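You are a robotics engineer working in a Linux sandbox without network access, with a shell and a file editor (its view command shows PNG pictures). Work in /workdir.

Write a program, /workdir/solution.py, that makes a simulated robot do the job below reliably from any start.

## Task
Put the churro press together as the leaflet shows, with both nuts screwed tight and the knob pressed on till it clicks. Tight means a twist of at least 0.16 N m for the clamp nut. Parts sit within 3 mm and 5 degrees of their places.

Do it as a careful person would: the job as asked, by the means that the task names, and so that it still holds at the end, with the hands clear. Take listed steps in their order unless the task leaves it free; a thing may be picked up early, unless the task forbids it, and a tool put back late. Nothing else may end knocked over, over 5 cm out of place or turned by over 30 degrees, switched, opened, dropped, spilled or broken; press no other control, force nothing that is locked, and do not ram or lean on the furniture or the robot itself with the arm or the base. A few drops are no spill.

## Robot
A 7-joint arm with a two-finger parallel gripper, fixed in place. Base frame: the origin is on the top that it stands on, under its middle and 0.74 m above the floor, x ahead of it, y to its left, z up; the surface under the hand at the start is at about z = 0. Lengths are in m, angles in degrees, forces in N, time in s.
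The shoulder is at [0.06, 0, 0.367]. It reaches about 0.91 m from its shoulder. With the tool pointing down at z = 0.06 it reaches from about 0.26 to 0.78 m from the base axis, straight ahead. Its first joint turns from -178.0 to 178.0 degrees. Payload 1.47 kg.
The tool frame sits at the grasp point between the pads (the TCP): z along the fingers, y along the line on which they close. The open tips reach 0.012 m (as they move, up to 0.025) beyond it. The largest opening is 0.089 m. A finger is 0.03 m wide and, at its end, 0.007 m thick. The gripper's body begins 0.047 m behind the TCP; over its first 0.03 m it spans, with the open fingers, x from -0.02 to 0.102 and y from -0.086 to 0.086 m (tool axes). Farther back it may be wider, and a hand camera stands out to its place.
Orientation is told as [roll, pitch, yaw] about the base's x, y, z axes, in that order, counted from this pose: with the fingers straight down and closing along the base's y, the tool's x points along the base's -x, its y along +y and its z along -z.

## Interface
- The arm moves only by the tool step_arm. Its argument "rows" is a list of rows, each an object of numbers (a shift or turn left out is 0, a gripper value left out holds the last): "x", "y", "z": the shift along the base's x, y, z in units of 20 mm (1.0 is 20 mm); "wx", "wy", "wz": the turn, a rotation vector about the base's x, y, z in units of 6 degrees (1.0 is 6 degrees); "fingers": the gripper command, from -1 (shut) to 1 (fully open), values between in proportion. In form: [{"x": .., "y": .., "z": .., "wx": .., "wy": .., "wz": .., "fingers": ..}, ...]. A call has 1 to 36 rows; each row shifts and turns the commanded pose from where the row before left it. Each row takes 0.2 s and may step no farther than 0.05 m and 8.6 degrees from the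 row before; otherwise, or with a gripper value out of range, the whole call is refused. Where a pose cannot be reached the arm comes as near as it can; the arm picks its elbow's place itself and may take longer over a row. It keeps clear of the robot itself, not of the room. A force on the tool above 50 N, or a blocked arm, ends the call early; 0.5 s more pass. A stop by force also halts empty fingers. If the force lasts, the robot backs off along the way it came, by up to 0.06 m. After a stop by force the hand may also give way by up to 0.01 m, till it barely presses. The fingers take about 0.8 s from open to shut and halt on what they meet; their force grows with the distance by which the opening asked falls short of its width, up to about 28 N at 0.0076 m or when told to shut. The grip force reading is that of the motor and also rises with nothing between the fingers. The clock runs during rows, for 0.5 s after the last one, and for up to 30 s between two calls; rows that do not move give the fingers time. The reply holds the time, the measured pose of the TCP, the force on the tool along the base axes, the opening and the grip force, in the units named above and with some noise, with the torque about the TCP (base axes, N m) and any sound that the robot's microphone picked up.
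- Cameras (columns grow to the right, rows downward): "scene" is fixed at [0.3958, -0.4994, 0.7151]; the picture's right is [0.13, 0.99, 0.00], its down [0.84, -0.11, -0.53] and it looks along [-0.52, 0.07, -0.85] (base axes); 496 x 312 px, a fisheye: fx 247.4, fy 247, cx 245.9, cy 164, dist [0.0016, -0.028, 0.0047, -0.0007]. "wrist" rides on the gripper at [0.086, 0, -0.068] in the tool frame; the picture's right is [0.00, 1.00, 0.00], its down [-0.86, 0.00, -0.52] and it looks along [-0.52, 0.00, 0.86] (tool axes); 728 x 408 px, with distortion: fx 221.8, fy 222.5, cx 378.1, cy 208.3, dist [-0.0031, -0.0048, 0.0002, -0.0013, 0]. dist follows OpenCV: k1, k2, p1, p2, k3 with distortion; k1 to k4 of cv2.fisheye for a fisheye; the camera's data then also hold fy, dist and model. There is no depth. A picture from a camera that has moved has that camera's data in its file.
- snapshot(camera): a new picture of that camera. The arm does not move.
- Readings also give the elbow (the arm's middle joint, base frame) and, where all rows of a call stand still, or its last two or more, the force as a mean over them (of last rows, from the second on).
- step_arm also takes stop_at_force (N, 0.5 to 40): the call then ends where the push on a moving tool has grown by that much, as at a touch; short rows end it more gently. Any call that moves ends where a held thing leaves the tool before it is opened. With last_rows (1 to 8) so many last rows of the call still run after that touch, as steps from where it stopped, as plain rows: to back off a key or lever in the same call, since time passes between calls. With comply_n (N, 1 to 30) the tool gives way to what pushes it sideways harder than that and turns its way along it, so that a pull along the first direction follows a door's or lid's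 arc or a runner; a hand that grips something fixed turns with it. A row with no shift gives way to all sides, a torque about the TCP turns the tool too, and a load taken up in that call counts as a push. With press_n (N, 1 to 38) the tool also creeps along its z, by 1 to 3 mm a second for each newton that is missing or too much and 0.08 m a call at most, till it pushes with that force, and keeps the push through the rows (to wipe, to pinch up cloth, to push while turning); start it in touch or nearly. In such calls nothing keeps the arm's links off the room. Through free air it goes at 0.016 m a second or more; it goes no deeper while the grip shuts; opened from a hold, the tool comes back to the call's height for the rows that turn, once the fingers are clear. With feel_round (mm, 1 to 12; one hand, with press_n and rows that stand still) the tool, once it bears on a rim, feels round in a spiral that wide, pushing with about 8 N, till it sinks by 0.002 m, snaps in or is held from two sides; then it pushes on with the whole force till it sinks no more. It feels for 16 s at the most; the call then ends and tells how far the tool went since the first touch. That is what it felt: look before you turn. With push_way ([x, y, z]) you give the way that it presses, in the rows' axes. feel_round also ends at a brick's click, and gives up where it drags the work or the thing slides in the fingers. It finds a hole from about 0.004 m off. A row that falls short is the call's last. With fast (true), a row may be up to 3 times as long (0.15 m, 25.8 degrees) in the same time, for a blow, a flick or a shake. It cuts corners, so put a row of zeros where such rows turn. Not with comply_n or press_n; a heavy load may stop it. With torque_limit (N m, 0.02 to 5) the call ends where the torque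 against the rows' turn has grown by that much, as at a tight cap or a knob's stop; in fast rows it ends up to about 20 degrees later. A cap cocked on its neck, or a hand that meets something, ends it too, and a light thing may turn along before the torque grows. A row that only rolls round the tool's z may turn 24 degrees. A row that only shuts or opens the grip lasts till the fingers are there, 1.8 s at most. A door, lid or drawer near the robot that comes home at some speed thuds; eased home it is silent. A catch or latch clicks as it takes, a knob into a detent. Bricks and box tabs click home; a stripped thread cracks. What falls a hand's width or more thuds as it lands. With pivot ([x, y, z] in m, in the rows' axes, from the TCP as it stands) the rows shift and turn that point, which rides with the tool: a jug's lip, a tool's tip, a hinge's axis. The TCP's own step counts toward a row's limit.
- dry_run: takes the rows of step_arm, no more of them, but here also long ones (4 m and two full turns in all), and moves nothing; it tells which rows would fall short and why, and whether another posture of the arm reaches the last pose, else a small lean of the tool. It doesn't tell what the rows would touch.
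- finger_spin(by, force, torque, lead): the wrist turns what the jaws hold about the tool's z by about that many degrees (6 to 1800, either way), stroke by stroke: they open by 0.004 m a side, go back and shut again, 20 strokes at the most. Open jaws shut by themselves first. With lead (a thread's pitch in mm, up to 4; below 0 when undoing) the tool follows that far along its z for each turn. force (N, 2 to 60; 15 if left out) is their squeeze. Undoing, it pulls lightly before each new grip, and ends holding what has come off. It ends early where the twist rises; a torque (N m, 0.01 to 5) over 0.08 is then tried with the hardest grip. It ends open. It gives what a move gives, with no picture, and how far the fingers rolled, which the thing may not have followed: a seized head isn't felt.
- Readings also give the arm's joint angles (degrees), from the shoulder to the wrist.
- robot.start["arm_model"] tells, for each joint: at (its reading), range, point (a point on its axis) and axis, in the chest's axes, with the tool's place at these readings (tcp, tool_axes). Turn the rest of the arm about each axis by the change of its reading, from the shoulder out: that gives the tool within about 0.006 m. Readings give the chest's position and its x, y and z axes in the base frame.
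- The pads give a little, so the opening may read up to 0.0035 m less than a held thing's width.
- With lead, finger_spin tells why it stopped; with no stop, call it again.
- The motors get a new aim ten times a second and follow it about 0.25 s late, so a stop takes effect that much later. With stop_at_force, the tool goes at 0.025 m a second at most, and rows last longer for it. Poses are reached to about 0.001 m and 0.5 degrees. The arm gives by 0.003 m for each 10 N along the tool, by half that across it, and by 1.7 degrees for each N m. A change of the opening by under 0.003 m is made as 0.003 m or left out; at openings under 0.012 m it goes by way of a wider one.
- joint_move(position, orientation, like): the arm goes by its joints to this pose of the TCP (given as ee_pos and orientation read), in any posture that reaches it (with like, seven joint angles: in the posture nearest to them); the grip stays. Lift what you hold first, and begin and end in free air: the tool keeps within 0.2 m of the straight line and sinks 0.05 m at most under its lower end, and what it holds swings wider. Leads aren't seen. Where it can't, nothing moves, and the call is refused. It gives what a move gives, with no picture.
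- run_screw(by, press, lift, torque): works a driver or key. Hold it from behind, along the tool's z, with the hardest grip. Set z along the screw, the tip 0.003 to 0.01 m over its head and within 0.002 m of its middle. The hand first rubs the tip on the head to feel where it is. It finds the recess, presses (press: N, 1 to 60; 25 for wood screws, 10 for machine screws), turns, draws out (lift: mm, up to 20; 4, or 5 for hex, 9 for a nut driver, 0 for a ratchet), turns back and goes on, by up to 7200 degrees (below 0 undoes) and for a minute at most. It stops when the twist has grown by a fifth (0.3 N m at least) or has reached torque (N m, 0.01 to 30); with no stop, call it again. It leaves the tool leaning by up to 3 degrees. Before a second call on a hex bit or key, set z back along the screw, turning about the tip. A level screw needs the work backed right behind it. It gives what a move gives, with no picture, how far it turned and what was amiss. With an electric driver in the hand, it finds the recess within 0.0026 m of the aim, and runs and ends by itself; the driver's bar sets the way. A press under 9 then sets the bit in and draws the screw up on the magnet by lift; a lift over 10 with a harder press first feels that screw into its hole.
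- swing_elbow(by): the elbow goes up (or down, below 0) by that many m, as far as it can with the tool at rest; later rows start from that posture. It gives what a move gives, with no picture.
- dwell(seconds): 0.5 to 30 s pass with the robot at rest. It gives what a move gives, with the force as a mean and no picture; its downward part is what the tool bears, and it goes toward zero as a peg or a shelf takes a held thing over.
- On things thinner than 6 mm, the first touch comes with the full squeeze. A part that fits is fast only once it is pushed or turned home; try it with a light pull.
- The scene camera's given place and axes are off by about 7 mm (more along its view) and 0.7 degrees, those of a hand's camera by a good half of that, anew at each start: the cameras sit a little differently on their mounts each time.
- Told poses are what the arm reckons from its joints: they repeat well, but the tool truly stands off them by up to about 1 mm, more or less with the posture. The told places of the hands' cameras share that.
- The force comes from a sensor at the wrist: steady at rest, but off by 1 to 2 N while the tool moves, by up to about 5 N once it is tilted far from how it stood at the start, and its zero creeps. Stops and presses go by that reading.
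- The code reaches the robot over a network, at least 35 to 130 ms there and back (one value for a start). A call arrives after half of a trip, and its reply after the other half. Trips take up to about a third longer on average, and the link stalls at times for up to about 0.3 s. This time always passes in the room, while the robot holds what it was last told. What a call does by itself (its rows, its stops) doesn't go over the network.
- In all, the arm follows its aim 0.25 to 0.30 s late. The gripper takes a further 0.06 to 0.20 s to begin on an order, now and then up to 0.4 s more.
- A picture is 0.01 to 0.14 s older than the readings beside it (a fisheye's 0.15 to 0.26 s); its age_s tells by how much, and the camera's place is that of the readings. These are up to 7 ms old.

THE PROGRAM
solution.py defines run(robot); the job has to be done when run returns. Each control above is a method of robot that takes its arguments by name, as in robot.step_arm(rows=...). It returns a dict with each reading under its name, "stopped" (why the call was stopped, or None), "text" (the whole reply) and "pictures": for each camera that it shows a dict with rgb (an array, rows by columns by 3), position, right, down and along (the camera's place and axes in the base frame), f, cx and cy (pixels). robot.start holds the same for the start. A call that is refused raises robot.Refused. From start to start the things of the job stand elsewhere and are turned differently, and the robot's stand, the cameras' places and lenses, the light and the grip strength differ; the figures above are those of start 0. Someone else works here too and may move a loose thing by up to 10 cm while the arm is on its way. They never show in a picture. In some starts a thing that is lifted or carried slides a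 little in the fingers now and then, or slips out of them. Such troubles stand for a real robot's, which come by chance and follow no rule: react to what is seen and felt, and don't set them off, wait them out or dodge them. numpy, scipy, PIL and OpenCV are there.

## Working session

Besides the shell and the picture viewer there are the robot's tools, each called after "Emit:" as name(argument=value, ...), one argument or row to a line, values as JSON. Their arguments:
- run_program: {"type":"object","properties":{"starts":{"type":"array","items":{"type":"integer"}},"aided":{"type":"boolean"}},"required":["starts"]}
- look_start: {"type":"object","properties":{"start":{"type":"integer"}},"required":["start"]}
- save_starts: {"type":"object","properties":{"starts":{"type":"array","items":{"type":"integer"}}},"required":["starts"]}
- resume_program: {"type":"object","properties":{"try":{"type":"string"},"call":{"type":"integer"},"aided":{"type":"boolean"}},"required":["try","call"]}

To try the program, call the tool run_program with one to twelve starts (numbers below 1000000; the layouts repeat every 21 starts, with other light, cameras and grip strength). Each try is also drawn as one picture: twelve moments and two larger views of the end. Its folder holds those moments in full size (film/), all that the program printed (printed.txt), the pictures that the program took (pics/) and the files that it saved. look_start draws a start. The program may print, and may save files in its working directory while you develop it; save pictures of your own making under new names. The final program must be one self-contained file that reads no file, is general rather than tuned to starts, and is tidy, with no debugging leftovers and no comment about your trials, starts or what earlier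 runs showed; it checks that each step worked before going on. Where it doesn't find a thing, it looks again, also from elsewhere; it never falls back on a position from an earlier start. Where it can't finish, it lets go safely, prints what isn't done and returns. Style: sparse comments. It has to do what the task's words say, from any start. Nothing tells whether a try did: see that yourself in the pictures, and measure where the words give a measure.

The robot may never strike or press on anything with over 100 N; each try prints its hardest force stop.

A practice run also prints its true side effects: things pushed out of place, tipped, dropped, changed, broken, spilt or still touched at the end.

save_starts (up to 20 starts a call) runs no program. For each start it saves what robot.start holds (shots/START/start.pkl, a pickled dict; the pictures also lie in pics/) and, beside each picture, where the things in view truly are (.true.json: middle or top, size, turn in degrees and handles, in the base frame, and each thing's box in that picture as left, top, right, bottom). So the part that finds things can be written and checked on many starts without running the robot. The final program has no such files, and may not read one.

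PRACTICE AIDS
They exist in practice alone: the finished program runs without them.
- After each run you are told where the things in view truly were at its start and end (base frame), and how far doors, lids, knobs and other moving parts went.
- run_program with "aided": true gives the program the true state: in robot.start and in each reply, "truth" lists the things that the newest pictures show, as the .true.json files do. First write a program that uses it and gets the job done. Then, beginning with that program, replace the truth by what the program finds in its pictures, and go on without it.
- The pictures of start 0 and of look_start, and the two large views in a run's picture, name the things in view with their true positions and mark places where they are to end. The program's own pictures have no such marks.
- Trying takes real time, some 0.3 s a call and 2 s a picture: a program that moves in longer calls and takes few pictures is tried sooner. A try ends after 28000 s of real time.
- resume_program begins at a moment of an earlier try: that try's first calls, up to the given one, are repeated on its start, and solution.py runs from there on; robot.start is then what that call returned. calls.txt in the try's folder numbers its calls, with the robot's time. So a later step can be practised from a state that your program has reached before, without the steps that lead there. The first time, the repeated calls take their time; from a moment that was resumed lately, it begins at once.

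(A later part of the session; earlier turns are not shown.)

```bash
cd /workdir && cat src/h_job.py
```

```text
# ---------------------------------------------------------------- putting the press together

Step = namedtuple('Step', 'name entry seat into')  # heights of the part's foot, and what it goes into or onto
STEPS = [Step('pan', 0.02, 0.0155, 'stand'), Step('plate', 0.245, 0.0755, 'stand'),
         Step('holder', 0.0875, 0.073, 'plate'), Step('nozzle', 0.089, 0.063, 'holder'),
         Step('ring', 0.117, 0.1, 'holder'), Step('barrel', 0.117, 0.108, 'holder'),
         Step('plunger', 0.218, 0.108, 'barrel'), Step('bar', 0.26, 0.218, 'plunger'),
         Step('first nut', 0.245, 0.232, 'stand'), Step('second nut', 0.245, 0.232, 'stand'),
         Step('collar', 0.26, 0.232, 'plunger'), Step('knob', 0.26, 0.248, 'plunger')]
NUT_POSTS = {'first nut': -POST, 'second nut': POST}
DROPPED_IN = ('nozzle', 'ring')  # the fingers have no room in the holder
HOLDER_RIM, THREAD_START, KNOB_CATCH = 0.117, 0.2405, 0.25
ON_PIN = {'first nut': THREAD_START, 'second nut': THREAD_START, 'knob': KNOB_CATCH}
SLACK = {'plunger': 0.02, 'knob': 0.005}  # how far short of its goal a part counts as in
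LEAST_CONTRAST = {'plunger': 5.5, 'nut': 2.5}
NUT_TORQUE, THREAD_PITCH, THREAD_TURN, SPIN = 0.25, 1.5, 1950, 600
TAPS = [np.zeros(2)] + [reach * np.array([np.cos(angle), np.sin(angle)]) for reach, angles in
                        ((0.0016, (0, 180, 60, 240, 120, 300)), (0.003, (0, 180, 45, 225, 135, 315, 90, 270)))
                        for angle in np.radians(angles)]


class Job(Fetcher):
    def place_of(self, step):
        """Where the part belongs, by the stand."""
        return self.stand @ frame([NUT_POSTS.get(step.name, 0), 0, step.seat])

    def aim_of(self, step):
        """Where the part has to enter: by what it goes into, a little towards its place."""
        place = self.place_of(step)
        if step.into != 'stand':
            into = self.table.fitted[step.into][:2, 3]
            place[:2, 3] = into + capped((place[:2, 3] - into) / 2, 0.0006)
        return place

    def turn_for(self, step):
        """How to turn the held part at its place so that the hand has the most room."""
        place, choices = self.place_of(step), []
        obstacles = self.table.wall + all_columns(self.table.things)
        for turn in np.radians(np.arange(0, 360, 180 if shape(step.name).long else 5)):
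            hand = place @ flat(0, 0, turn) @ inverse(self.held)
            margin = min(room(raised(hand, up), self.grip.width + self.grip.spare, obstacles)
                         for up in np.arange(0, 0.28 - step.seat, 0.02))
            if margin > -0.01:
                choices.append((discomfort(hand, margin, roll=-75 * (step.name in NUT_POSTS)), turn))
        if not choices:
            raise Failed(f'there is no room to put the {step.name} in')
        return min(choices)[1]

    def foot(self):
        return (self.arm.pose @ self.held)[2, 3]

    def hand_at(self, place, foot):
        return frame([*place[:2, 3], foot], place[:3, :3]) @ inverse(self.held)

    def lower(self, place, entry, goal):
        """Lowers the held part at the place, slowly at the entry and the goal, till it meets something."""
        heights = [self.foot()]
        while heights[-1] > goal - 0.003:
            ahead = min(h for h in heights[-1] - np.array([entry, goal]) if h > -0.004)
            heights.append(heights[-1] - np.clip(ahead - 0.002, 0.0008, 0.004))
        self.arm.follow([self.hand_at(place, z) for z in heights[1:]], stop_at_force=2.5)

    def has_slid(self):
        hidden = self.name == 'plunger' and self.foot() < 0.215
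        return not hidden and self.check_held()

    def feel_round(self):
        self.arm.call('step_arm', rows=[{}] * 2, press_n=3, feel_round=3)
        self.arm.aim = self.arm.pose

    def insert(self, place, entry, goal):
        """Brings the part down to the goal height; where it stands on a rim, tries round about."""
        deep_enough = goal + SLACK.get(self.name, min(0.0025, (entry - goal) / 2))
        aim, taps = place, iter(TAPS[1:])
        for attempt in range(len(TAPS) - 1):
            self.lower(aim, entry, goal)
            slid = self.has_slid()
            if self.foot() < deep_enough:
                return
            if not slid and (self.foot() < entry - 0.0025 or attempt % 6 == 4):
                self.feel_round()
                self.has_slid()
            if self.foot() < entry - 0.0025:
                aim = frame((self.arm.pose @ self.held)[:2, 3], place[:3, :3])
            elif not slid:
                aim = shifted(place, self.arm.aim[:3, :2] @ next(taps))
            self.arm.move(raised(self.arm.aim, 0.003), still=1)
            if self.name in NUT_POSTS and self.arm.reading['ft_force'][2] < -4:  # the thread holds it
                return
            self.arm.move(self.hand_at(aim, self.foot()))
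        raise Failed(f'the {self.name} does not go in')

    def put_in(self, step):
        arm, name, turn = self.arm, step.name, flat(0, 0, self.turn_for(step))
        place = self.aim_of(step) @ turn
        self.go(self.hand_at(place, step.entry + 0.025))
        self.check_held()
        arm.move(self.hand_at(place, step.entry + 0.012), 0.004)
        arm.aim = arm.pose
        if name in DROPPED_IN:
            self.lower(place, 1, HOLDER_RIM - apply(inverse(self.held), UP * tip_reach(arm.opening))[2])
        elif name == 'bar':
            self.insert(place, step.entry, POST_TOP + 0.008)
            self.insert(self.place_of(step) @ turn, POST_TOP, step.seat)
        else:
            self.insert(place, step.entry, ON_PIN.get(name, step.seat))
        self.finish(step)

    def finish(self, step):
        if step.name in NUT_POSTS:
            return self.screw_down(step)
        if step.name == 'knob':
            self.press_on()
        self.arm.lift(0.0005)
        if step.name != 'knob':
            off = (self.place_of(step) - self.arm.pose @ self.held)[:2, 3]
            self.ease(capped(off, 0.0005 if step.name in DROPPED_IN else 0.002))
        if step.name == 'barrel':
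            self.centre_holder()
        self.let_go()

    def ease(self, shift):
        return self.arm.move(shifted(self.arm.aim, shift), 0.0006, stop_at_force=2.5)

    def follow_holder(self, view):
        """Notes where the holder has been pushed, with what lies in it."""
        fitted = self.table.fitted
        pose, share = fit([view], HOLDER_LIP, fitted['holder'], [0.0015, 0.0015, 0, 0, 0, 0])
        push = (pose - fitted['holder'])[:2, 3] * (share > 0.3)
        for name in fitted.keys() & {'holder', *DROPPED_IN}:
            fitted[name] = shifted(fitted[name], push)

    def centre_holder(self):
        """Pushes the holder with the barrel towards the stand's middle, so that the plays of the parts do not add up."""
        for _ in range(4):
            self.follow_holder(self.look())
            offs = np.array([(self.stand - self.table.fitted[name])[:2, 3] for name in ('holder', *DROPPED_IN)])
            if np.linalg.norm(offs, axis=1).max() < 0.0017 or not self.ease(capped(offs.mean(axis=0), 0.0009)):
                break

    def is_down(self, step):
        """Whether the nut is seen nearer its seat than the start of the thread."""
        heights = [raised(self.aim_of(step), up) for up in np.arange(-0.002, 0.014, 0.0005)]
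        return best_placed(self.look(), shape(step.name).edges, heights)[2, 3] < (step.seat + THREAD_START) / 2

    def spin(self, by, **options):
        """Turns the nut by strokes; gives how far the fingers rolled."""
        self.arm.call('finger_spin', by=by, lead=THREAD_PITCH * np.sign(by), **options)
        self.arm.aim = self.arm.pose
        return abs(self.arm.reading['fingers rolled']) * np.sign(by)

    def screw_down(self, step):
        """Turns the nut till the twist has risen twice running, with the hand set straight in between."""
        arm, turned, stalls = self.arm, 0, 0
        arm.holding = False
        top, travel = arm.pose[:3, 3], max(self.foot() - step.seat, 0.0)
        for _ in range(12):
            rolled = self.spin(SPIN, force=15, torque=NUT_TORQUE)
            turned += rolled
            stalls = stalls + 1 if 'rose to the torque' in arm.reading['text'] else 0
            cramped = not stalls and rolled < 0.9 * SPIN
            if stalls == 2:
                if turned > THREAD_TURN or self.is_down(step):
                    return
                turned, stalls = max(turned + self.spin(-SPIN, force=25), 0), 0
            self.let_go()
            hand = frame(top - UP * min(turned / 360 * THREAD_PITCH / 1000, travel), about_z(heading(arm.aim)) @ DOWN)
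            if cramped:
                self.rise()
                hand = frame(hand[:3, 3], from_polar(*to_polar(hand)[:3])[:3, :3])
                self.go(raised(hand, 0.03))
                self.let_go()
            arm.move(hand, 0.004, stop_at_force=6)
        raise Failed(f'the {step.name} does not screw down')

    def press_on(self):
        touching = self.arm.pose
        for force in (16, 24, 34):
            self.arm.call('step_arm', rows=[{}] * 10, press_n=force)
            self.arm.aim = self.arm.pose
            if self.arm.clicked:
                return
        self.arm.move(touching, 0.002)
        raise Failed('the knob does not click')

    def verify(self, step, view):
        """Whether the part sits at its place; notes exactly where."""
        if step.into == 'holder':
            self.follow_holder(view)
        part, place, fitted = shape(step.name), self.aim_of(step), self.table.fitted
        edges = ROD_END if step.name == 'plunger' else part.edges
        pose, share = fit([view], edges, best_placed(view, edges, around(place, 0.003)),
                          [0.0015, 0.0015, 0.0005, 0, 0, 0.03 * part.long])
        off = min(gap(pose, place), gap(pose, self.place_of(step)))
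        if step.name in DROPPED_IN:  # their edges are hard to tell from the holder's
            there = colour_share(view, part.colour, apply(pose, circle(0.0215, part.height)[:, :3])) > 0.4
        else:
            there = contrast(view, edges, pose) > LEAST_CONTRAST.get(kind(step.name), 3.8)
        if share < 0.3 or off > 0.004 or not there:
            return False
        fitted[step.name] = pose
        if step.name in ('bar', 'collar'):
            guess = best_placed(view, ROD_END, around(frame([*pose[:2, 3], fitted['plunger'][2, 3]]), 0.0016))
            rod, share = fit([view], ROD_END, guess, [0.001, 0.001, 0, 0, 0, 0])
            fitted['plunger'][:2, 3] = (rod if share > 0.5 else pose)[:2, 3]
        return True

    def sits(self, step):
        """Draws back and looks whether the part sits at its place, if need be from a second side."""
        arm = self.arm
        arm.lift(0.02, 0.007)
        arm.grip(max(arm.opening, 0.06))
        rise = step.seat + 0.06 - self.foot()
        arm.move(raised(arm.aim, rise), 0.02, **({} if rise > 0 else {'stop_at_force': 3}))
        if self.verify(step, self.look()):
            return True
        arm.lift(max(0.0, 0.275 - arm.aim[2, 3]))
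        arm.move(arm.aim @ flat(0, 0, -np.sign(arm.reading['joint angles'][6]) * 0.8), still=1)
        return self.verify(step, self.look())

    def regrip(self, step):
        """Closes the fingers anew where a nut or the knob sits on its pin; True if it is there."""
        arm = self.arm
        place = flat(*self.aim_of(step)[:2, 3], heading(arm.aim), (ON_PIN[step.name] + step.seat) / 2)
        hand = place @ hand_for(self.grip._replace(facing=0))
        self.let_go()
        arm.move(raised(hand, max(arm.aim[2, 3] - hand[2, 3], 0.003)), 0.004)
        if arm.move(hand, 0.004, still=1, stop_at_force=4):
            arm.grip(self.grip.width - 0.012)
            if arm.grips(self.grip.width):
                self.held, arm.holding = inverse(hand) @ place, True
                return True
            self.let_go()
        return False

    def put_away(self):
        """Draws the held part up from the press and puts it on the table, or else leaves it where it sticks."""
        arm = self.arm
        arm.aim = arm.pose
        clear = raised(arm.aim, max(0.0, 0.272 - self.foot()))
        if gap(arm.aim, self.stand) > 0.1 or arm.move(clear, 0.005, stop_at_force=6):
            self.set_down(lowest=0.3)
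        else:
            self.let_go()

    def mend(self, step):
        """Gets over a slip or a setback; True if the part then sits at its place."""
        arm = self.arm
        arm.rest(1)
        if arm.holding:
            self.put_away()
        if step.name in self.table.things:
            self.follow_stand()
            return False
        if self.name != step.name or gap(arm.pose @ self.held, self.place_of(step)) > 0.01:
            return False
        if step.name in ON_PIN:
            if not self.regrip(step):
                return False
            self.finish(step)
        return self.sits(step)

    def fit_part(self, step):
        trouble = None
        for _ in range(7):
            try:
                if trouble and self.mend(step):
                    return
                self.take(step.name)
                self.put_in(step)
                if self.sits(step):
                    return
                if not self.search(step.name):
                    print(f'The {step.name} was felt to go in and lies nowhere else, but is not seen at its place.')
                    self.table.fitted[step.name] = self.aim_of(step)
                    return
                trouble = Failed(f'the {step.name} does not stay at its place')
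            except Lost:
                raise
            except Failed as failure:
                trouble = failure
            print(f'Setback with the {step.name}: {trouble}.')
        raise trouble

    def leave(self):
        """Ends with the hand empty and clear of the work."""
        with suppress(Exception):
            if self.arm.holding:
                self.put_away()
        with suppress(Exception):
            if self.arm.holding:
                self.arm.move(raised(self.arm.aim, -self.foot()), 0.004, stop_at_force=2.5)
                self.let_go()
        with suppress(Exception):
            self.rise()


def run(robot):
    job, steps = Job(robot), list(STEPS)
    try:
        job.get_bearings()
        while steps:
            job.fit_part(steps[0])
            del steps[0]
        print('The churro press is put together.')
    except Exception as failure:
        print(f'Stopped: {failure}. Not fitted: {", ".join(step.name for step in steps)}.')
    job.leave()
```

```bash
cd /workdir && cat src/f_plan.py src/g_hand.py
```

```text
# ---------------------------------------------------------------- choosing grips and ways

Grip = namedtuple('Grip', 'at facing width tip spare fits')  # fits: good for putting the part in
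Grasp = namedtuple('Grasp', 'hand grip direct')
TIPS = {'holder': 0.025, 'nozzle': 0.025, 'ring': 0.002, 'barrel': 0.083, 'plunger': 0.126, 'nut': 0.003,
        'collar': 0.002, 'knob': 0.014}
WAISTS = {'pan': 0.009, 'holder': 0.031, 'nozzle': 0.033, 'barrel': 0.07, 'plunger': 0.06, 'nut': 0.0095,
          'collar': 0.006, 'knob': 0.022}
LEANS = (0, 10, 20, 30, 38, 46, 54)
HEIGHTS = (0.1, 0.16, 0.22, 0.28, 0.33, 0.38, 0.43, 0.48)
ENDS, ALL_ROUND = np.radians([0, 180]), np.radians(np.arange(0, 360, 15))


def width_of(name):
    return 2 * ROD_RADIUS if name == 'plunger' else 2 * shape(name).half[1]


def grips(name, facings=ALL_ROUND):
    if name == 'pan':
        return ([Grip((0, y), a, 0.003, 0.007, 0.018, True) for y in (-0.0265, 0.0265) for a in ENDS]
                + [Grip((x, 0), a + np.pi / 2, 0.003, 0.006, 0.018, False) for x in (-0.0435, 0.0435) for a in ENDS]
                + [Grip((x, 0), a, 0.056, 0.003, 0.012, False) for x in (-0.02, 0, 0.02) for a in ENDS])
    along = np.linspace(-0.07, 0.07, 7)
    if name == 'plate':
        return ([Grip((0, y), a, 0.0083, 0.002, 0.016, True) for y in (-0.0228, 0.0228) for a in ENDS]
                + [Grip((x, 0), a, 0.054, 0.002, 0.011, False) for x in along for a in ENDS])
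    if name == 'bar':
        return [Grip((x, 0), a, 0.036, 0.002, 0.012, abs(x) < 0.001) for x in along for a in ENDS]
    return [Grip((0, 0), a, width_of(name), TIPS[kind(name)], 0.012, True) for a in facings]


def grips_as_it_lies(name, pose):
    """A level frame, and in it the grips. A toppled part is taken at its waist."""
    radial = ALL_ROUND + to_polar(pose)[0] - yaw_of(pose)
    if upright(pose):
        return pose, grips(name, radial)
    x, y, z = apply(pose, UP * WAISTS[kind(name)])
    spots, facings = ((-0.028, 0.028), ENDS) if shape(name).long else ([0], radial if tilt_of(pose) > 3 else ENDS)
    spare = 0.012 if tilt_of(pose) > 3 else 0.018
    ground = BASE_TOP * (apply(pose, shape(name).points)[:, 2].min() > ON_STAND / 2)
    return flat(x, y, yaw_of(pose), ground), [Grip((along, 0), a, width_of(name), z - ground - 0.009, spare, False)
                                              for along in spots for a in facings]


def hand_for(grip, lean=0.0, roll=0.0):
    """The tool pose in the grip's frame. A leaning finger takes the part with its lower corner."""
    axes = about_z(grip.facing) @ rotation([roll, 0, 0]) @ rotation([0, lean, 0]) @ DOWN
    aside = np.interp(abs(lean), [0, 0.26, 0.79], [0, 0.008, 0.013])
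    low = (0.015 - aside) * abs(np.sin(lean)) + (grip.width / 2 + 0.012) * abs(np.sin(roll))
    height = max(grip.tip, 0.002 + low)
    tip = np.array([*grip.at, height]) - np.sign(lean) * aside * axes[:, 0]
    return frame(tip - tip_reach(grip.width) * axes[:, 2], axes)


def backed(hand, by=0.06):
    return hand @ frame([0, 0, -by])


def lowest_of(spheres):
    return (spheres[:, 2] - spheres[:, 3]).min()


def room(hand, opening, obstacles, also=(), load=None):
    """By how much the arm stands clear of the obstacles, beyond a margin; also is only for the hand's body."""
    arm = posture(hand)
    if arm is None or abs(arm.joints[6]) > 162:
        return -1.0
    fingers, body = placed(hand, finger_spheres(round(opening, 3))), placed(hand, HAND_SPHERES)
    gaps = [clearance(fingers, obstacles) - 0.002, clearance(body, obstacles + list(also)) - 0.006,
            clearance(arm.spheres, obstacles + MOUNT[:1]) - 0.008, clearance(np.vstack([fingers, body]), MOUNT) - 0.012,
            lowest_of(body) - 0.006, lowest_of(arm.spheres) - 0.015]
    if load is not None:
        gaps.append(clearance(placed(hand, load), obstacles + MOUNT) - 0.002)
    return min(gaps)


def folded(hand):
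    """Whether the pose is so near the base that the elbow is at its stop, or a leaning hand cannot back off."""
    if hand[2, 2] > -0.85:
        back = posture(backed(hand))
        if back is None or clearance(back.spheres[1:5], MOUNT) < 0.045:
            return True
    return posture(hand).joints[3] > 177


def wrung(hand):
    """Whether a hand that leans sideways passes a straight wrist on its way up, where the elbow strays."""
    plans = (posture(raised(hand, up)) for up in np.arange(0, 0.3 - hand[2, 3], 0.03))
    return abs(to_polar(hand)[4]) > 0.05 and any(plan is None or abs(plan.joints[5]) < 12 for plan in plans)


def discomfort(hand, margin, roll=0):
    return (0.015 - min(margin, 0.015)) / 0.005 + 10 * (margin < 0) + ((posture(hand).joints[6] - roll) / 150) ** 2


def settings(name, pose, hand, opening):
    """Tool poses, turned about the closing line, that set the part down; the more upright, the earlier."""
    held, found = inverse(hand) @ pose, []
    for angle in [0] if upright(pose) else np.radians(np.arange(-120, 121, 4)):
        axes = rotation(hand[:3, 1] * angle) @ hand[:3, :3]
        if upright(frame([0], axes) @ held):
            axes = rotation(swing(axes @ held[:3, 2], UP)) @ axes
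        turned = frame([0], axes)
        foot = apply(turned @ held, shape(name).points)[:, 2].min()
        fall = max(0, foot - lowest_of(placed(turned, finger_spheres(round(opening, 3)))),
                   foot + 0.008 - lowest_of(placed(turned, HAND_SPHERES)))
        wrist = fall - foot - WRIST_BACK * axes[2, 2] - WRIST_ASIDE * np.hypot(*axes[:2, 2])
        if wrist > 0.075 and fall < 0.012:
            found.append((tilt_of(turned @ held) / 0.1 + fall / 0.004, raised(turned, fall - foot)))
    return sorted(found, key=lambda item: item[0])


def grasps(name, pose, obstacles):
    """The ways to take a part that lies at the pose, the best first."""
    found, itself = [], columns_of(name, pose)
    level, choices = grips_as_it_lies(name, pose)
    rolls = (0, 6, 11) if shape(name).long and upright(pose) else (0,)
    for effort, lean, roll in sorted((lean / 12 + roll / 2, lean, roll) for lean in LEANS for roll in rolls):
        if found and min(cost for cost, _ in found) < 4 + effort:
            break
        for grip, a, b in product(choices, {lean, -lean}, {roll, -roll}):
            if grip.width * roll > 0.41:
                continue
            hand, opening = level @ hand_for(grip, *np.radians([a, b])), grip.width + grip.spare
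            margin = room(hand, opening, obstacles, itself)
            if margin > -0.006 and not folded(hand):
                margin = min(margin, room(backed(hand), opening, obstacles))
                direct = grip.fits and not effort
                outcomes = [(0, hand)] if upright(pose) else settings(name, pose, hand, grip.width)
                if margin > -0.006 and outcomes:
                    detour = 0 if direct else 4 + effort + abs(grip.at[0]) / 0.04 + 2 * outcomes[0][0]
                    found.append((discomfort(hand, margin) + detour + 12 * wrung(hand), Grasp(hand, grip, direct)))
    return [grasp for _, grasp in sorted(found, key=lambda item: item[0])]


def way_into_open(name, pose, table):
    """The level shift that takes a part farthest from other things without its running into one."""
    body, obstacles = placed(pose, shape(name).spheres), table.obstacles(but=name) + MOUNT
    least = [min(clearance(body, [one]), 0.004) - 0.002 for one in obstacles]

    def merit(shift):
        track = np.vstack([body + [*shift * s, 0] for s in (0.25, 0.5, 0.75, 1)])
        squeeze = min(0, *(clearance(track, [one]) - limit for one, limit in zip(obstacles, least)))
        end = body + [*shift, 0]
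        space = min(clearance(end, obstacles), -outside(end[:, :2], table.top).max() - 0.04, 0.05)
        return space + 5 * squeeze - np.linalg.norm(shift) / 10

    return max((about_z(angle) @ [length, 0, 0] for angle in ALL_ROUND for length in (0.05, 0.08, 0.11)), key=merit)


def rolls(name, pose):
    return 0.5 < tilt_of(pose) < 2.6 and not shape(name).long


def touch_points(name, pose, shift):
    """Efforts and points from which fingertips can draw a part: behind one that rolls, else on its top."""
    part, ahead = shape(name), unit(shift)
    if rolls(name, pose):
        across = pose[:3, 1] * (pose[:3, 1] @ ahead)
        return [(2 * rank + abs(z - WAISTS[kind(name)]) / 0.04, apply(pose, UP * z) + UP * radius - across * back)
                for _, _, z, radius in part.spheres
                for rank, back in enumerate((radius + 0.008, 0.75 * radius, 0.5 * radius))]
    middle = np.r_[part.middle(pose)[:2], apply(pose, part.points)[:, 2].max()]
    along = np.array([-0.7, -0.4, 0.4, 0.7] if part.long else [0]) * part.half[0]
    return [(abs(x) / 0.04 + 3 * y, middle + about_z(yaw_of(pose))[:, 0] * x + ahead * part.half[1] * y)
            for x in along for y in (0, 0.6)]


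def pressings(name, pose, shift, obstacles):
    """Poses with the shut fingertips at a part, from which the hand can drag it; the best first."""
    found, points = [], touch_points(name, pose, shift)
    leans = {(a * lean, b * lean) for lean in LEANS for a, b in ((1, 0), (-1, 0), (0, 1), (0, -1))}
    for facing, lean in product(ALL_ROUND, leans):
        turned = frame([0], about_z(facing) @ rotation(np.radians([*lean, 0])) @ DOWN)
        tips = placed(turned, finger_spheres(0))
        touching = np.r_[tips[tips[:, 2] - tips[:, 3] < lowest_of(tips) + 0.001, :2].mean(axis=0), lowest_of(tips)]
        for effort, point in points:
            hand = shifted(turned, point - touching)
            end = shifted(hand, shift - UP * rolls(name, pose) * point[2] / 2)
            margin = room(hand, 0, obstacles)
            if margin > -0.003 and not folded(hand):
                margin = min(margin, room(backed(hand), 0, obstacles), room(end, 0, obstacles))
                if margin > -0.003:
                    found.append((discomfort(hand, margin) + np.hypot(*lean) / 12 + effort + 12 * wrung(hand), hand))
    return [hand for _, hand in sorted(found, key=lambda item: item[0])]


def crossing_room(hand, opening, obstacles, load):
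    spheres = [HAND_SPHERES, finger_spheres(round(opening, 3))] + ([] if load is None else [load])
    spheres, arm = placed(hand, np.vstack(spheres)), posture(hand)
    if arm is None:
        return -1.0
    return min(clearance(spheres, obstacles + MOUNT), clearance(arm.spheres, obstacles), lowest_of(spheres) - 0.025)


def way(start, end, opening, obstacles, load=None, lowest=0.0):
    """The lowest route on which arm and load stay well clear, else the clearest; None if none is clear."""
    best, steep = (-0.004, None), max(start[2, 2], end[2, 2]) > -0.55
    for inside, erect in ((1.0, steep), (1.0, True), (0.45, True), (0.33, True)):
        for height in HEIGHTS:
            if height > max(end[2, 3] - 0.05, lowest):
                legs = route(start, end, height, inside, erect)
                margin = min([crossing_room(pose, opening, obstacles, load) for pose in legs[1]] + [1])
                if margin > 0.02:
                    return legs
                if margin > best[0] + 0.002:
                    best = margin, legs
    return best[1]


def kept_low(start, across, opening, obstacles, load):
    """The same crossing, but rising only where it must."""
    def at(pose, height):
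        return raised(pose, min(height - pose[2, 3], 0))

    def clear(pose):
        return crossing_room(pose, opening, obstacles, load) > 0.025 and not folded(pose)

    poses, height, track = [], start[2, 3], [raised(start, HEIGHTS[-1])] + across
    for here, ahead in zip(track, across):
        before = height
        while height < ahead[2, 3] and not (clear(at(here, height)) and clear(at(ahead, height))):
            height += 0.03
        if height > before:
            foot = poses[-1] if poses else start
            top = raised(foot, min(height, ahead[2, 3]) - foot[2, 3])
            if posture(top) is None:
                return None
            poses += [foot] + between(foot, top, 0.04) + [top]
        poses.append(at(ahead, height))
    return poses + between(poses[-1], across[-1], 0.04)


def way_out(hand, opening, load, table):
    """The shortest level shift after which the load can rise past the robot's mount and the press."""
    obstacles, overhead = table.obstacles(), MOUNT + all_columns(table.fitted)
    choices = [(0.0, np.zeros(3))]
    for length, angle in product(np.arange(0, 0.1, 0.01), np.radians(np.arange(0, 360, 20))):
        shift = about_z(angle) @ [length, 0, 0]
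        if clearance(placed(raised(shifted(hand, shift), 0.05), load), overhead) > 0.008:
            margin = min(room(shifted(hand, shift * s), opening, obstacles, load=load) for s in (0.5, 1))
            if not length or margin > 0:
                return shift
            choices.append((1 + margin, shift))
    return max(choices, key=lambda choice: choice[0])[1]


def resting_places(name, held, setting, start, opening, table):
    """Free spots near the start for the setting, from which the part can be taken again from above."""
    part, obstacles = shape(name), table.obstacles(but=name)
    setting = shifted(setting, -part.middle(setting @ held)[:2])
    leaning = setting[2, 2] > -0.97
    pointing = np.arctan2(setting[1, 2], setting[0, 2]) if leaning else to_polar(start)[0]
    spots = [from_polar(a, r, 0) for a in np.radians(np.arange(-100, 101, 5)) for r in np.arange(0.28, 0.68, 0.03)]
    spots.sort(key=lambda spot: gap(spot, start))
    for space, spot in product((0.06, 0.025), spots):
        if outside(spot[:2, 3], table.top) > -0.06 - space:
            continue
        for turn in [0] if setting[2, 2] > -0.7 else np.radians([0, 20, -20, 40, -40, 70, -70]):
            hand = flat(*spot[:2, 3], to_polar(spot)[0] - pointing + turn) @ setting
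            body = placed(hand @ held, part.spheres)
            if outside(body[:, :2], table.top).max() > -0.07 or clearance(body, obstacles + MOUNT) < space:
                continue
            place = flat(*spot[:2, 3], yaw_of(hand @ held))
            again = (place @ hand_for(grip) for grip in grips(name) if grip.fits)
            if (all(room(pose, opening, obstacles) > min(0.01, lowest_of(placed(pose, HAND_SPHERES)) - 0.0065)
                    for pose in (hand, backed(hand), raised(hand, 0.06)))
                    and not (folded(hand) or wrung(hand))
                    and any(room(other, opening, obstacles) > 0.012 for other in again)):
                yield hand
                break

# ---------------------------------------------------------------- fetching parts

SURVEY = [(-80, 0.33, 0), (-62, 0.38, 33), (-22, 0.38, 33), (0, 0.33, 0), (22, 0.38, 33), (62, 0.38, 33), (80, 0.33, 0)]
HIGH = 0.42
EVERYTHING = ['stand'] + LOOSE[:-2] + ['rest'] + LOOSE[-2:]
SEAT_SPREAD = [0.003, 0.003, 0.004, 0.007, 0.007, 0.007]


class Lost(Failed):
    """A part is nowhere to be seen."""


class Fetcher:
    """Finds parts, takes them and keeps track of how they sit in the fingers."""

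    def __init__(self, robot):
        self.arm, self.table = Arm(robot), Table()
        self.camera = Camera(inverse(self.arm.pose) @ told_pose(robot.start['pictures']['wrist']))
        self.name = self.grip = self.held = self.held_view = None

    @property
    def stand(self):
        return self.table.things['stand']

    def look(self):
        return View(self.arm.robot.snapshot(camera='wrist')['pictures']['wrist'], self.arm.opening, self.camera)

    def cross(self, poses):
        for batch in stages(poses):
            if not self.arm.follow(batch, still=batch[-1] is poses[-1]):
                if self.arm.bumped:
                    raise Failed('the arm met something on its way')
                self.arm.straighten()
                reached = np.argmin([np.linalg.norm(pose - self.arm.aim) for pose in batch])
                if not self.arm.follow(batch[reached:], still=1):
                    raise Failed('the arm did not get where it should')
            self.arm.straighten()

    def way_to(self, pose, lowest=0.0):
        """The poses across to above the pose, with a load as low as may be, and those down to it; or None."""
        arm, obstacles = self.arm, self.table.obstacles()
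        load = placed(self.held, shape(self.name).spheres) if arm.holding else None
        legs = way(arm.aim, pose, arm.opening, obstacles, load, lowest)
        if legs is None:
            return None
        up, across, down = legs
        low = arm.holding and across and not lowest and kept_low(arm.aim, across, arm.opening, obstacles, load)
        return low if low and arm.can_follow(low, arm.opening) else up + across, down

    def descend(self, poses):
        if not self.arm.follow(poses, still=1, stop_at_force=6):
            raise Failed('the arm met something on its way down')

    def go(self, pose, lowest=0.0):
        legs = self.way_to(pose, lowest)
        if legs is None:
            raise Failed('the arm has no clear way')
        self.cross(legs[0])
        self.descend(legs[1])

    def rise(self):
        """Takes the empty hand up above the work, points it down, opens it and brings the elbow up."""
        arm = self.arm
        arm.aim = arm.pose
        arm.lift(np.clip(HIGH - arm.aim[2, 3], 0, 0.05), 0.012)
        azimuth, radius, height, _, _, roll = to_polar(arm.aim)
        top = within_reach([azimuth, max(radius, 0.33), max(height, HIGH), 0, 0, roll])
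        if not arm.follow(sum(route(arm.aim, top, HIGH), [])) and not arm.bumped:
            arm.repose(top)
        arm.grip(FULL_OPEN)
        arm.straighten()

    def survey(self, turn=0):
        views = []
        for azimuth, radius, lean in SURVEY[::1 if to_polar(self.arm.aim)[0] < 0 else -1]:
            pose = from_polar(np.radians(azimuth + turn), radius, HIGH, np.radians(lean), 0, np.radians(3 * turn))
            self.cross(sum(route(self.arm.aim, pose, HIGH, 0.38), []))
            views.append(self.look())
        return views

    def get_bearings(self):
        arm = self.arm
        arm.grip(FULL_OPEN)
        arm.lift(max(0.0, HIGH - arm.aim[2, 3]), 0.04)
        arm.repose(from_polar(to_polar(arm.aim)[0], 0.35, HIGH))
        views = self.survey()
        self.camera.balance(views)
        self.table.find_room(views)
        if self.table.find(views, ['stand']):
            views += self.survey(turn=14)
            if self.table.find(views, ['stand']):
                raise Failed('the stand is not to be seen')
        self.table.find(views, EVERYTHING)
        views += self.views_of_stand()
        self.measure_stand(views, SEAT_SPREAD)
        self.table.find(views, EVERYTHING[1:])

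    def views_of_stand(self):
        hands = [self.stand @ flat(0, 0, turn, 0.31) @ frame([0], DOWN) for turn in np.radians([50, 130, 230, 310])]
        hands = [hand for hand in hands if room(hand, self.arm.opening, self.table.obstacles()) > 0]
        views = []
        for hand in sorted(hands, key=lambda hand: to_polar(hand)[5]):
            self.go(hand)
            views.append(self.look())
        return views

    def measure_stand(self, views, seat_spread=None):
        if not views:
            return
        edges = shape('stand').edges
        pose, _ = fit(views, edges[edges[:, 2] == BASE_TOP], self.stand, [0.01, 0.01, 0, 0, 0, 0.05],
                      reaches=(9, 6, 4), seat_spread=seat_spread)
        pose, _ = fit(views, edges, pose, [0.01, 0.01, 0.002, 0, 0, 0.05], reaches=(5, 3, 2, 1.5), seat_spread=seat_spread)
        self.table.things['stand'] = flat(*pose[:2, 3], heading(pose))

    def follow_stand(self):
        before, fitted = self.stand, self.table.fitted
        self.rise()
        self.arm.brushed = False
        self.measure_stand(self.views_of_stand())
        for name in fitted:
            fitted[name] = self.stand @ inverse(before) @ fitted[name]

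    def search(self, name):
        self.rise()
        for turn in (14, -14, 0):
            views = self.survey(turn)
            self.table.refresh(views)
            if self.table.find_again(views, name):
                return True
        return False

    def approach(self, hand, opening):
        """The poses up, across and down to just short of the hand pose; None if the arm cannot get there."""
        legs = way(self.arm.aim, backed(hand), opening, self.table.obstacles(), lowest=0.27)
        return legs if legs and self.arm.can_follow(sum(legs, []) + [hand], opening) else None

    def choose_grasp(self, name, missed):
        """The best grasp that the arm can reach; after a second miss, one unlike those that have missed."""
        pose = self.table.things[name]
        askew = upright(pose) and self.table.on_stand(name, pose)
        choices = [] if askew else grasps(name, pose, self.table.obstacles(but=name))
        choices.sort(key=lambda grasp: sum(np.linalg.norm(grasp.hand - hand) < 0.5 for hand in missed[1:]))
        for grasp in choices[:16]:
            if legs := self.approach(grasp.hand, grasp.grip.width + grasp.grip.spare):
                return grasp, legs
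        return None

    def drag(self, name):
        """Pulls a part that cannot be taken where it lies into the open, with the shut fingertips pressed on it."""
        arm, table, pose = self.arm, self.table, self.table.things[name]
        shift = way_into_open(name, pose, table)
        for hand in pressings(name, pose, shift, table.obstacles(but=name, wall_back=0.01))[:16]:
            if legs := self.approach(hand, 0):
                break
        else:
            raise Failed(f'there is no room to take the {name}')
        self.cross(legs[0] + legs[1])
        arm.grip(0)
        table.doubt(name)
        self.descend(legs[2] + [backed(hand, 0.035)])
        tips = lowest_of(placed(hand, finger_spheres(0)))
        way_in = [hand, raised(hand, -0.6 * tips)] if rolls(name, pose) else [backed(hand, -0.02)]
        if all(arm.move(step, 0.003, stop_at_force=3) for step in way_in):
            arm.move(shifted(arm.aim, shift), 0.004, stop_at_force=6)
        else:
            arm.move(shifted(arm.aim, shift), 0.005, press_n=5, push_way=[0, 0, -1])
        table.things[name] = shifted(pose, shift - UP * apply(pose, shape(name).points)[:, 2].min())
        arm.move(backed(arm.aim), 0.015)
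        self.rise()

    def hover_over(self, name, missed):
        """Brings the open fingers over the part; gives the grasp, or None if it does not lie as expected."""
        arm, table = self.arm, self.table
        if name not in table.things and not self.search(name):
            raise Lost(f'the {name} is not to be seen')
        if arm.drift > 12:
            self.rise()
        planned_at, choice = table.things[name], self.choose_grasp(name, missed)
        if choice is None:
            return self.drag(name)
        grasp, (up, across, down) = choice
        opening = grasp.grip.width + grasp.grip.spare
        self.cross(up + across)
        views = [self.look()]
        table.refresh(views)
        if gap(table.things[name], planned_at) > 0.015 or room(backed(grasp.hand), opening, table.obstacles()) < -0.01:
            return None
        arm.grip(opening)
        self.descend(down)
        views.append(self.look())
        pose = table.locate(views, name)
        if pose is not None:
            table.things[name] = pose
            hand = pose @ inverse(planned_at) @ grasp.hand
            alike = (abs(tilt_of(pose) - tilt_of(planned_at)) < 0.1 and abs(pose - planned_at)[2, 3] < ON_STAND / 2
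                     and abs(wrap(yaw_of(pose) - yaw_of(planned_at))) < 0.5)
            if alike and room(hand, opening, table.obstacles(but=name)) > -0.008:
                return grasp._replace(hand=hand)
        arm.follow(down[::-1] + (up + across)[-1:])
        if pose is None:
            missed.append(grasp.hand)
            table.doubt(name)
            arm.grip(FULL_OPEN)
            table.find_again([views[-1], self.look()], name, planned_at[:2, 3], 0.25)
        return None

    def close_on(self, name, grasp):
        arm, grip = self.arm, grasp.grip
        arm.move(backed(grasp.hand, 0.045))
        arm.aim = arm.pose
        there = arm.move(grasp.hand, 0.004, still=1, stop_at_force=4)
        if there or not grasp.direct and (arm.aim - grasp.hand)[2, 3] < 0.003 and arm.lift(0.0007):
            arm.grip(grip.width - (0.004 if name == 'ring' else 0.012))
            view = self.look()
            pose = self.table.gripped(view, name, grasp) if arm.grips(grip.width) else None
            if pose is not None:
                self.name, self.grip, self.held, self.held_view = name, grip, inverse(view.hand) @ pose, view
                del self.table.things[name]
                arm.holding = True
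                self.lift_clear()
                return True
            if arm.opening < grip.width:
                self.table.doubt(name)
            arm.grip(grip.width + grip.spare)
        arm.move(backed(grasp.hand))
        return False

    def lift_clear(self):
        arm, load = self.arm, placed(self.held, shape(self.name).spheres)
        low = raised(arm.aim, 0.022)
        shift = way_out(low, arm.opening, load, self.table)
        poses = [low, shifted(low, shift), raised(shifted(low, shift), 0.023)]
        arm.follow([pose for a, b in zip([arm.aim] + poses, poses) for pose in between(a, b, 0.012)])

    def check_held(self):
        """Measures anew how the part sits in the fingers; True if it has slid."""
        view, edges = self.look(), shape(self.name).edges
        before = self.held_view.hand @ self.held
        if unmoved(self.held_view, view, edges, before):
            return False
        bias = inverse(fit_held(self.held_view, edges, before, STRAIGHT)[0]) @ before
        expected = view.hand @ self.held @ inverse(bias)
        pose, share = slid_to(view, edges, expected)
        held = inverse(view.hand) @ pose @ bias
        slid = share > 0.3 and abs(apply(held, edges[:, :3]) - apply(self.held, edges[:, :3])).max() > 0.001
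        if slid:
            self.held, self.held_view = held, view
        return slid

    def let_go(self):
        self.arm.holding = False
        self.arm.grip(self.grip.width + self.grip.spare)

    def spot_for_held(self, lowest):
        arm, opening = self.arm, self.grip.width + self.grip.spare
        for _, setting in settings(self.name, arm.aim @ self.held, arm.aim, self.grip.width)[:9:2]:
            for hand in islice(resting_places(self.name, self.held, setting, arm.aim, opening, self.table), 8):
                legs = self.way_to(raised(hand, 0.025), lowest)
                if legs and arm.can_follow(sum(legs, []) + [hand], arm.opening):
                    return hand, legs
        raise Failed(f'there is no room to put the {self.name} down')

    def set_down(self, lowest=0.0):
        """Puts the held part down at a free spot, as nearly upright as the hand can bring it."""
        arm, part = self.arm, shape(self.name)
        hand, (across, down) = self.spot_for_held(lowest)
        self.cross(across)
        if arm.follow(down, stop_at_force=4) and arm.move(raised(hand, 0.006), 0.003, stop_at_force=2):
            arm.move(raised(hand, -0.003), 0.0007, stop_at_force=1.5)
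        pose = arm.pose @ self.held
        tilt = min(part.tilts, key=lambda tilt: abs(tilt - tilt_of(pose)))
        yaw = yaw_of(pose) if upright(pose) else np.arctan2(pose[1, 2], pose[0, 2])
        self.table.things[self.name] = part.resting(part.middle(pose), yaw, tilt)
        self.let_go()
        arm.rest()
        arm.move(backed(arm.aim), 0.015)

    def take(self, name):
        missed = []
        for _ in range(12):
            if self.arm.brushed:
                self.follow_stand()
            grasp = self.hover_over(name, missed)
            if grasp is None:
                continue
            if not self.close_on(name, grasp):
                missed.append(grasp.hand)
            elif grasp.direct and not self.arm.brushed:
                return
            else:
                self.set_down()
        raise Failed(f'the {name} could not be taken')
```

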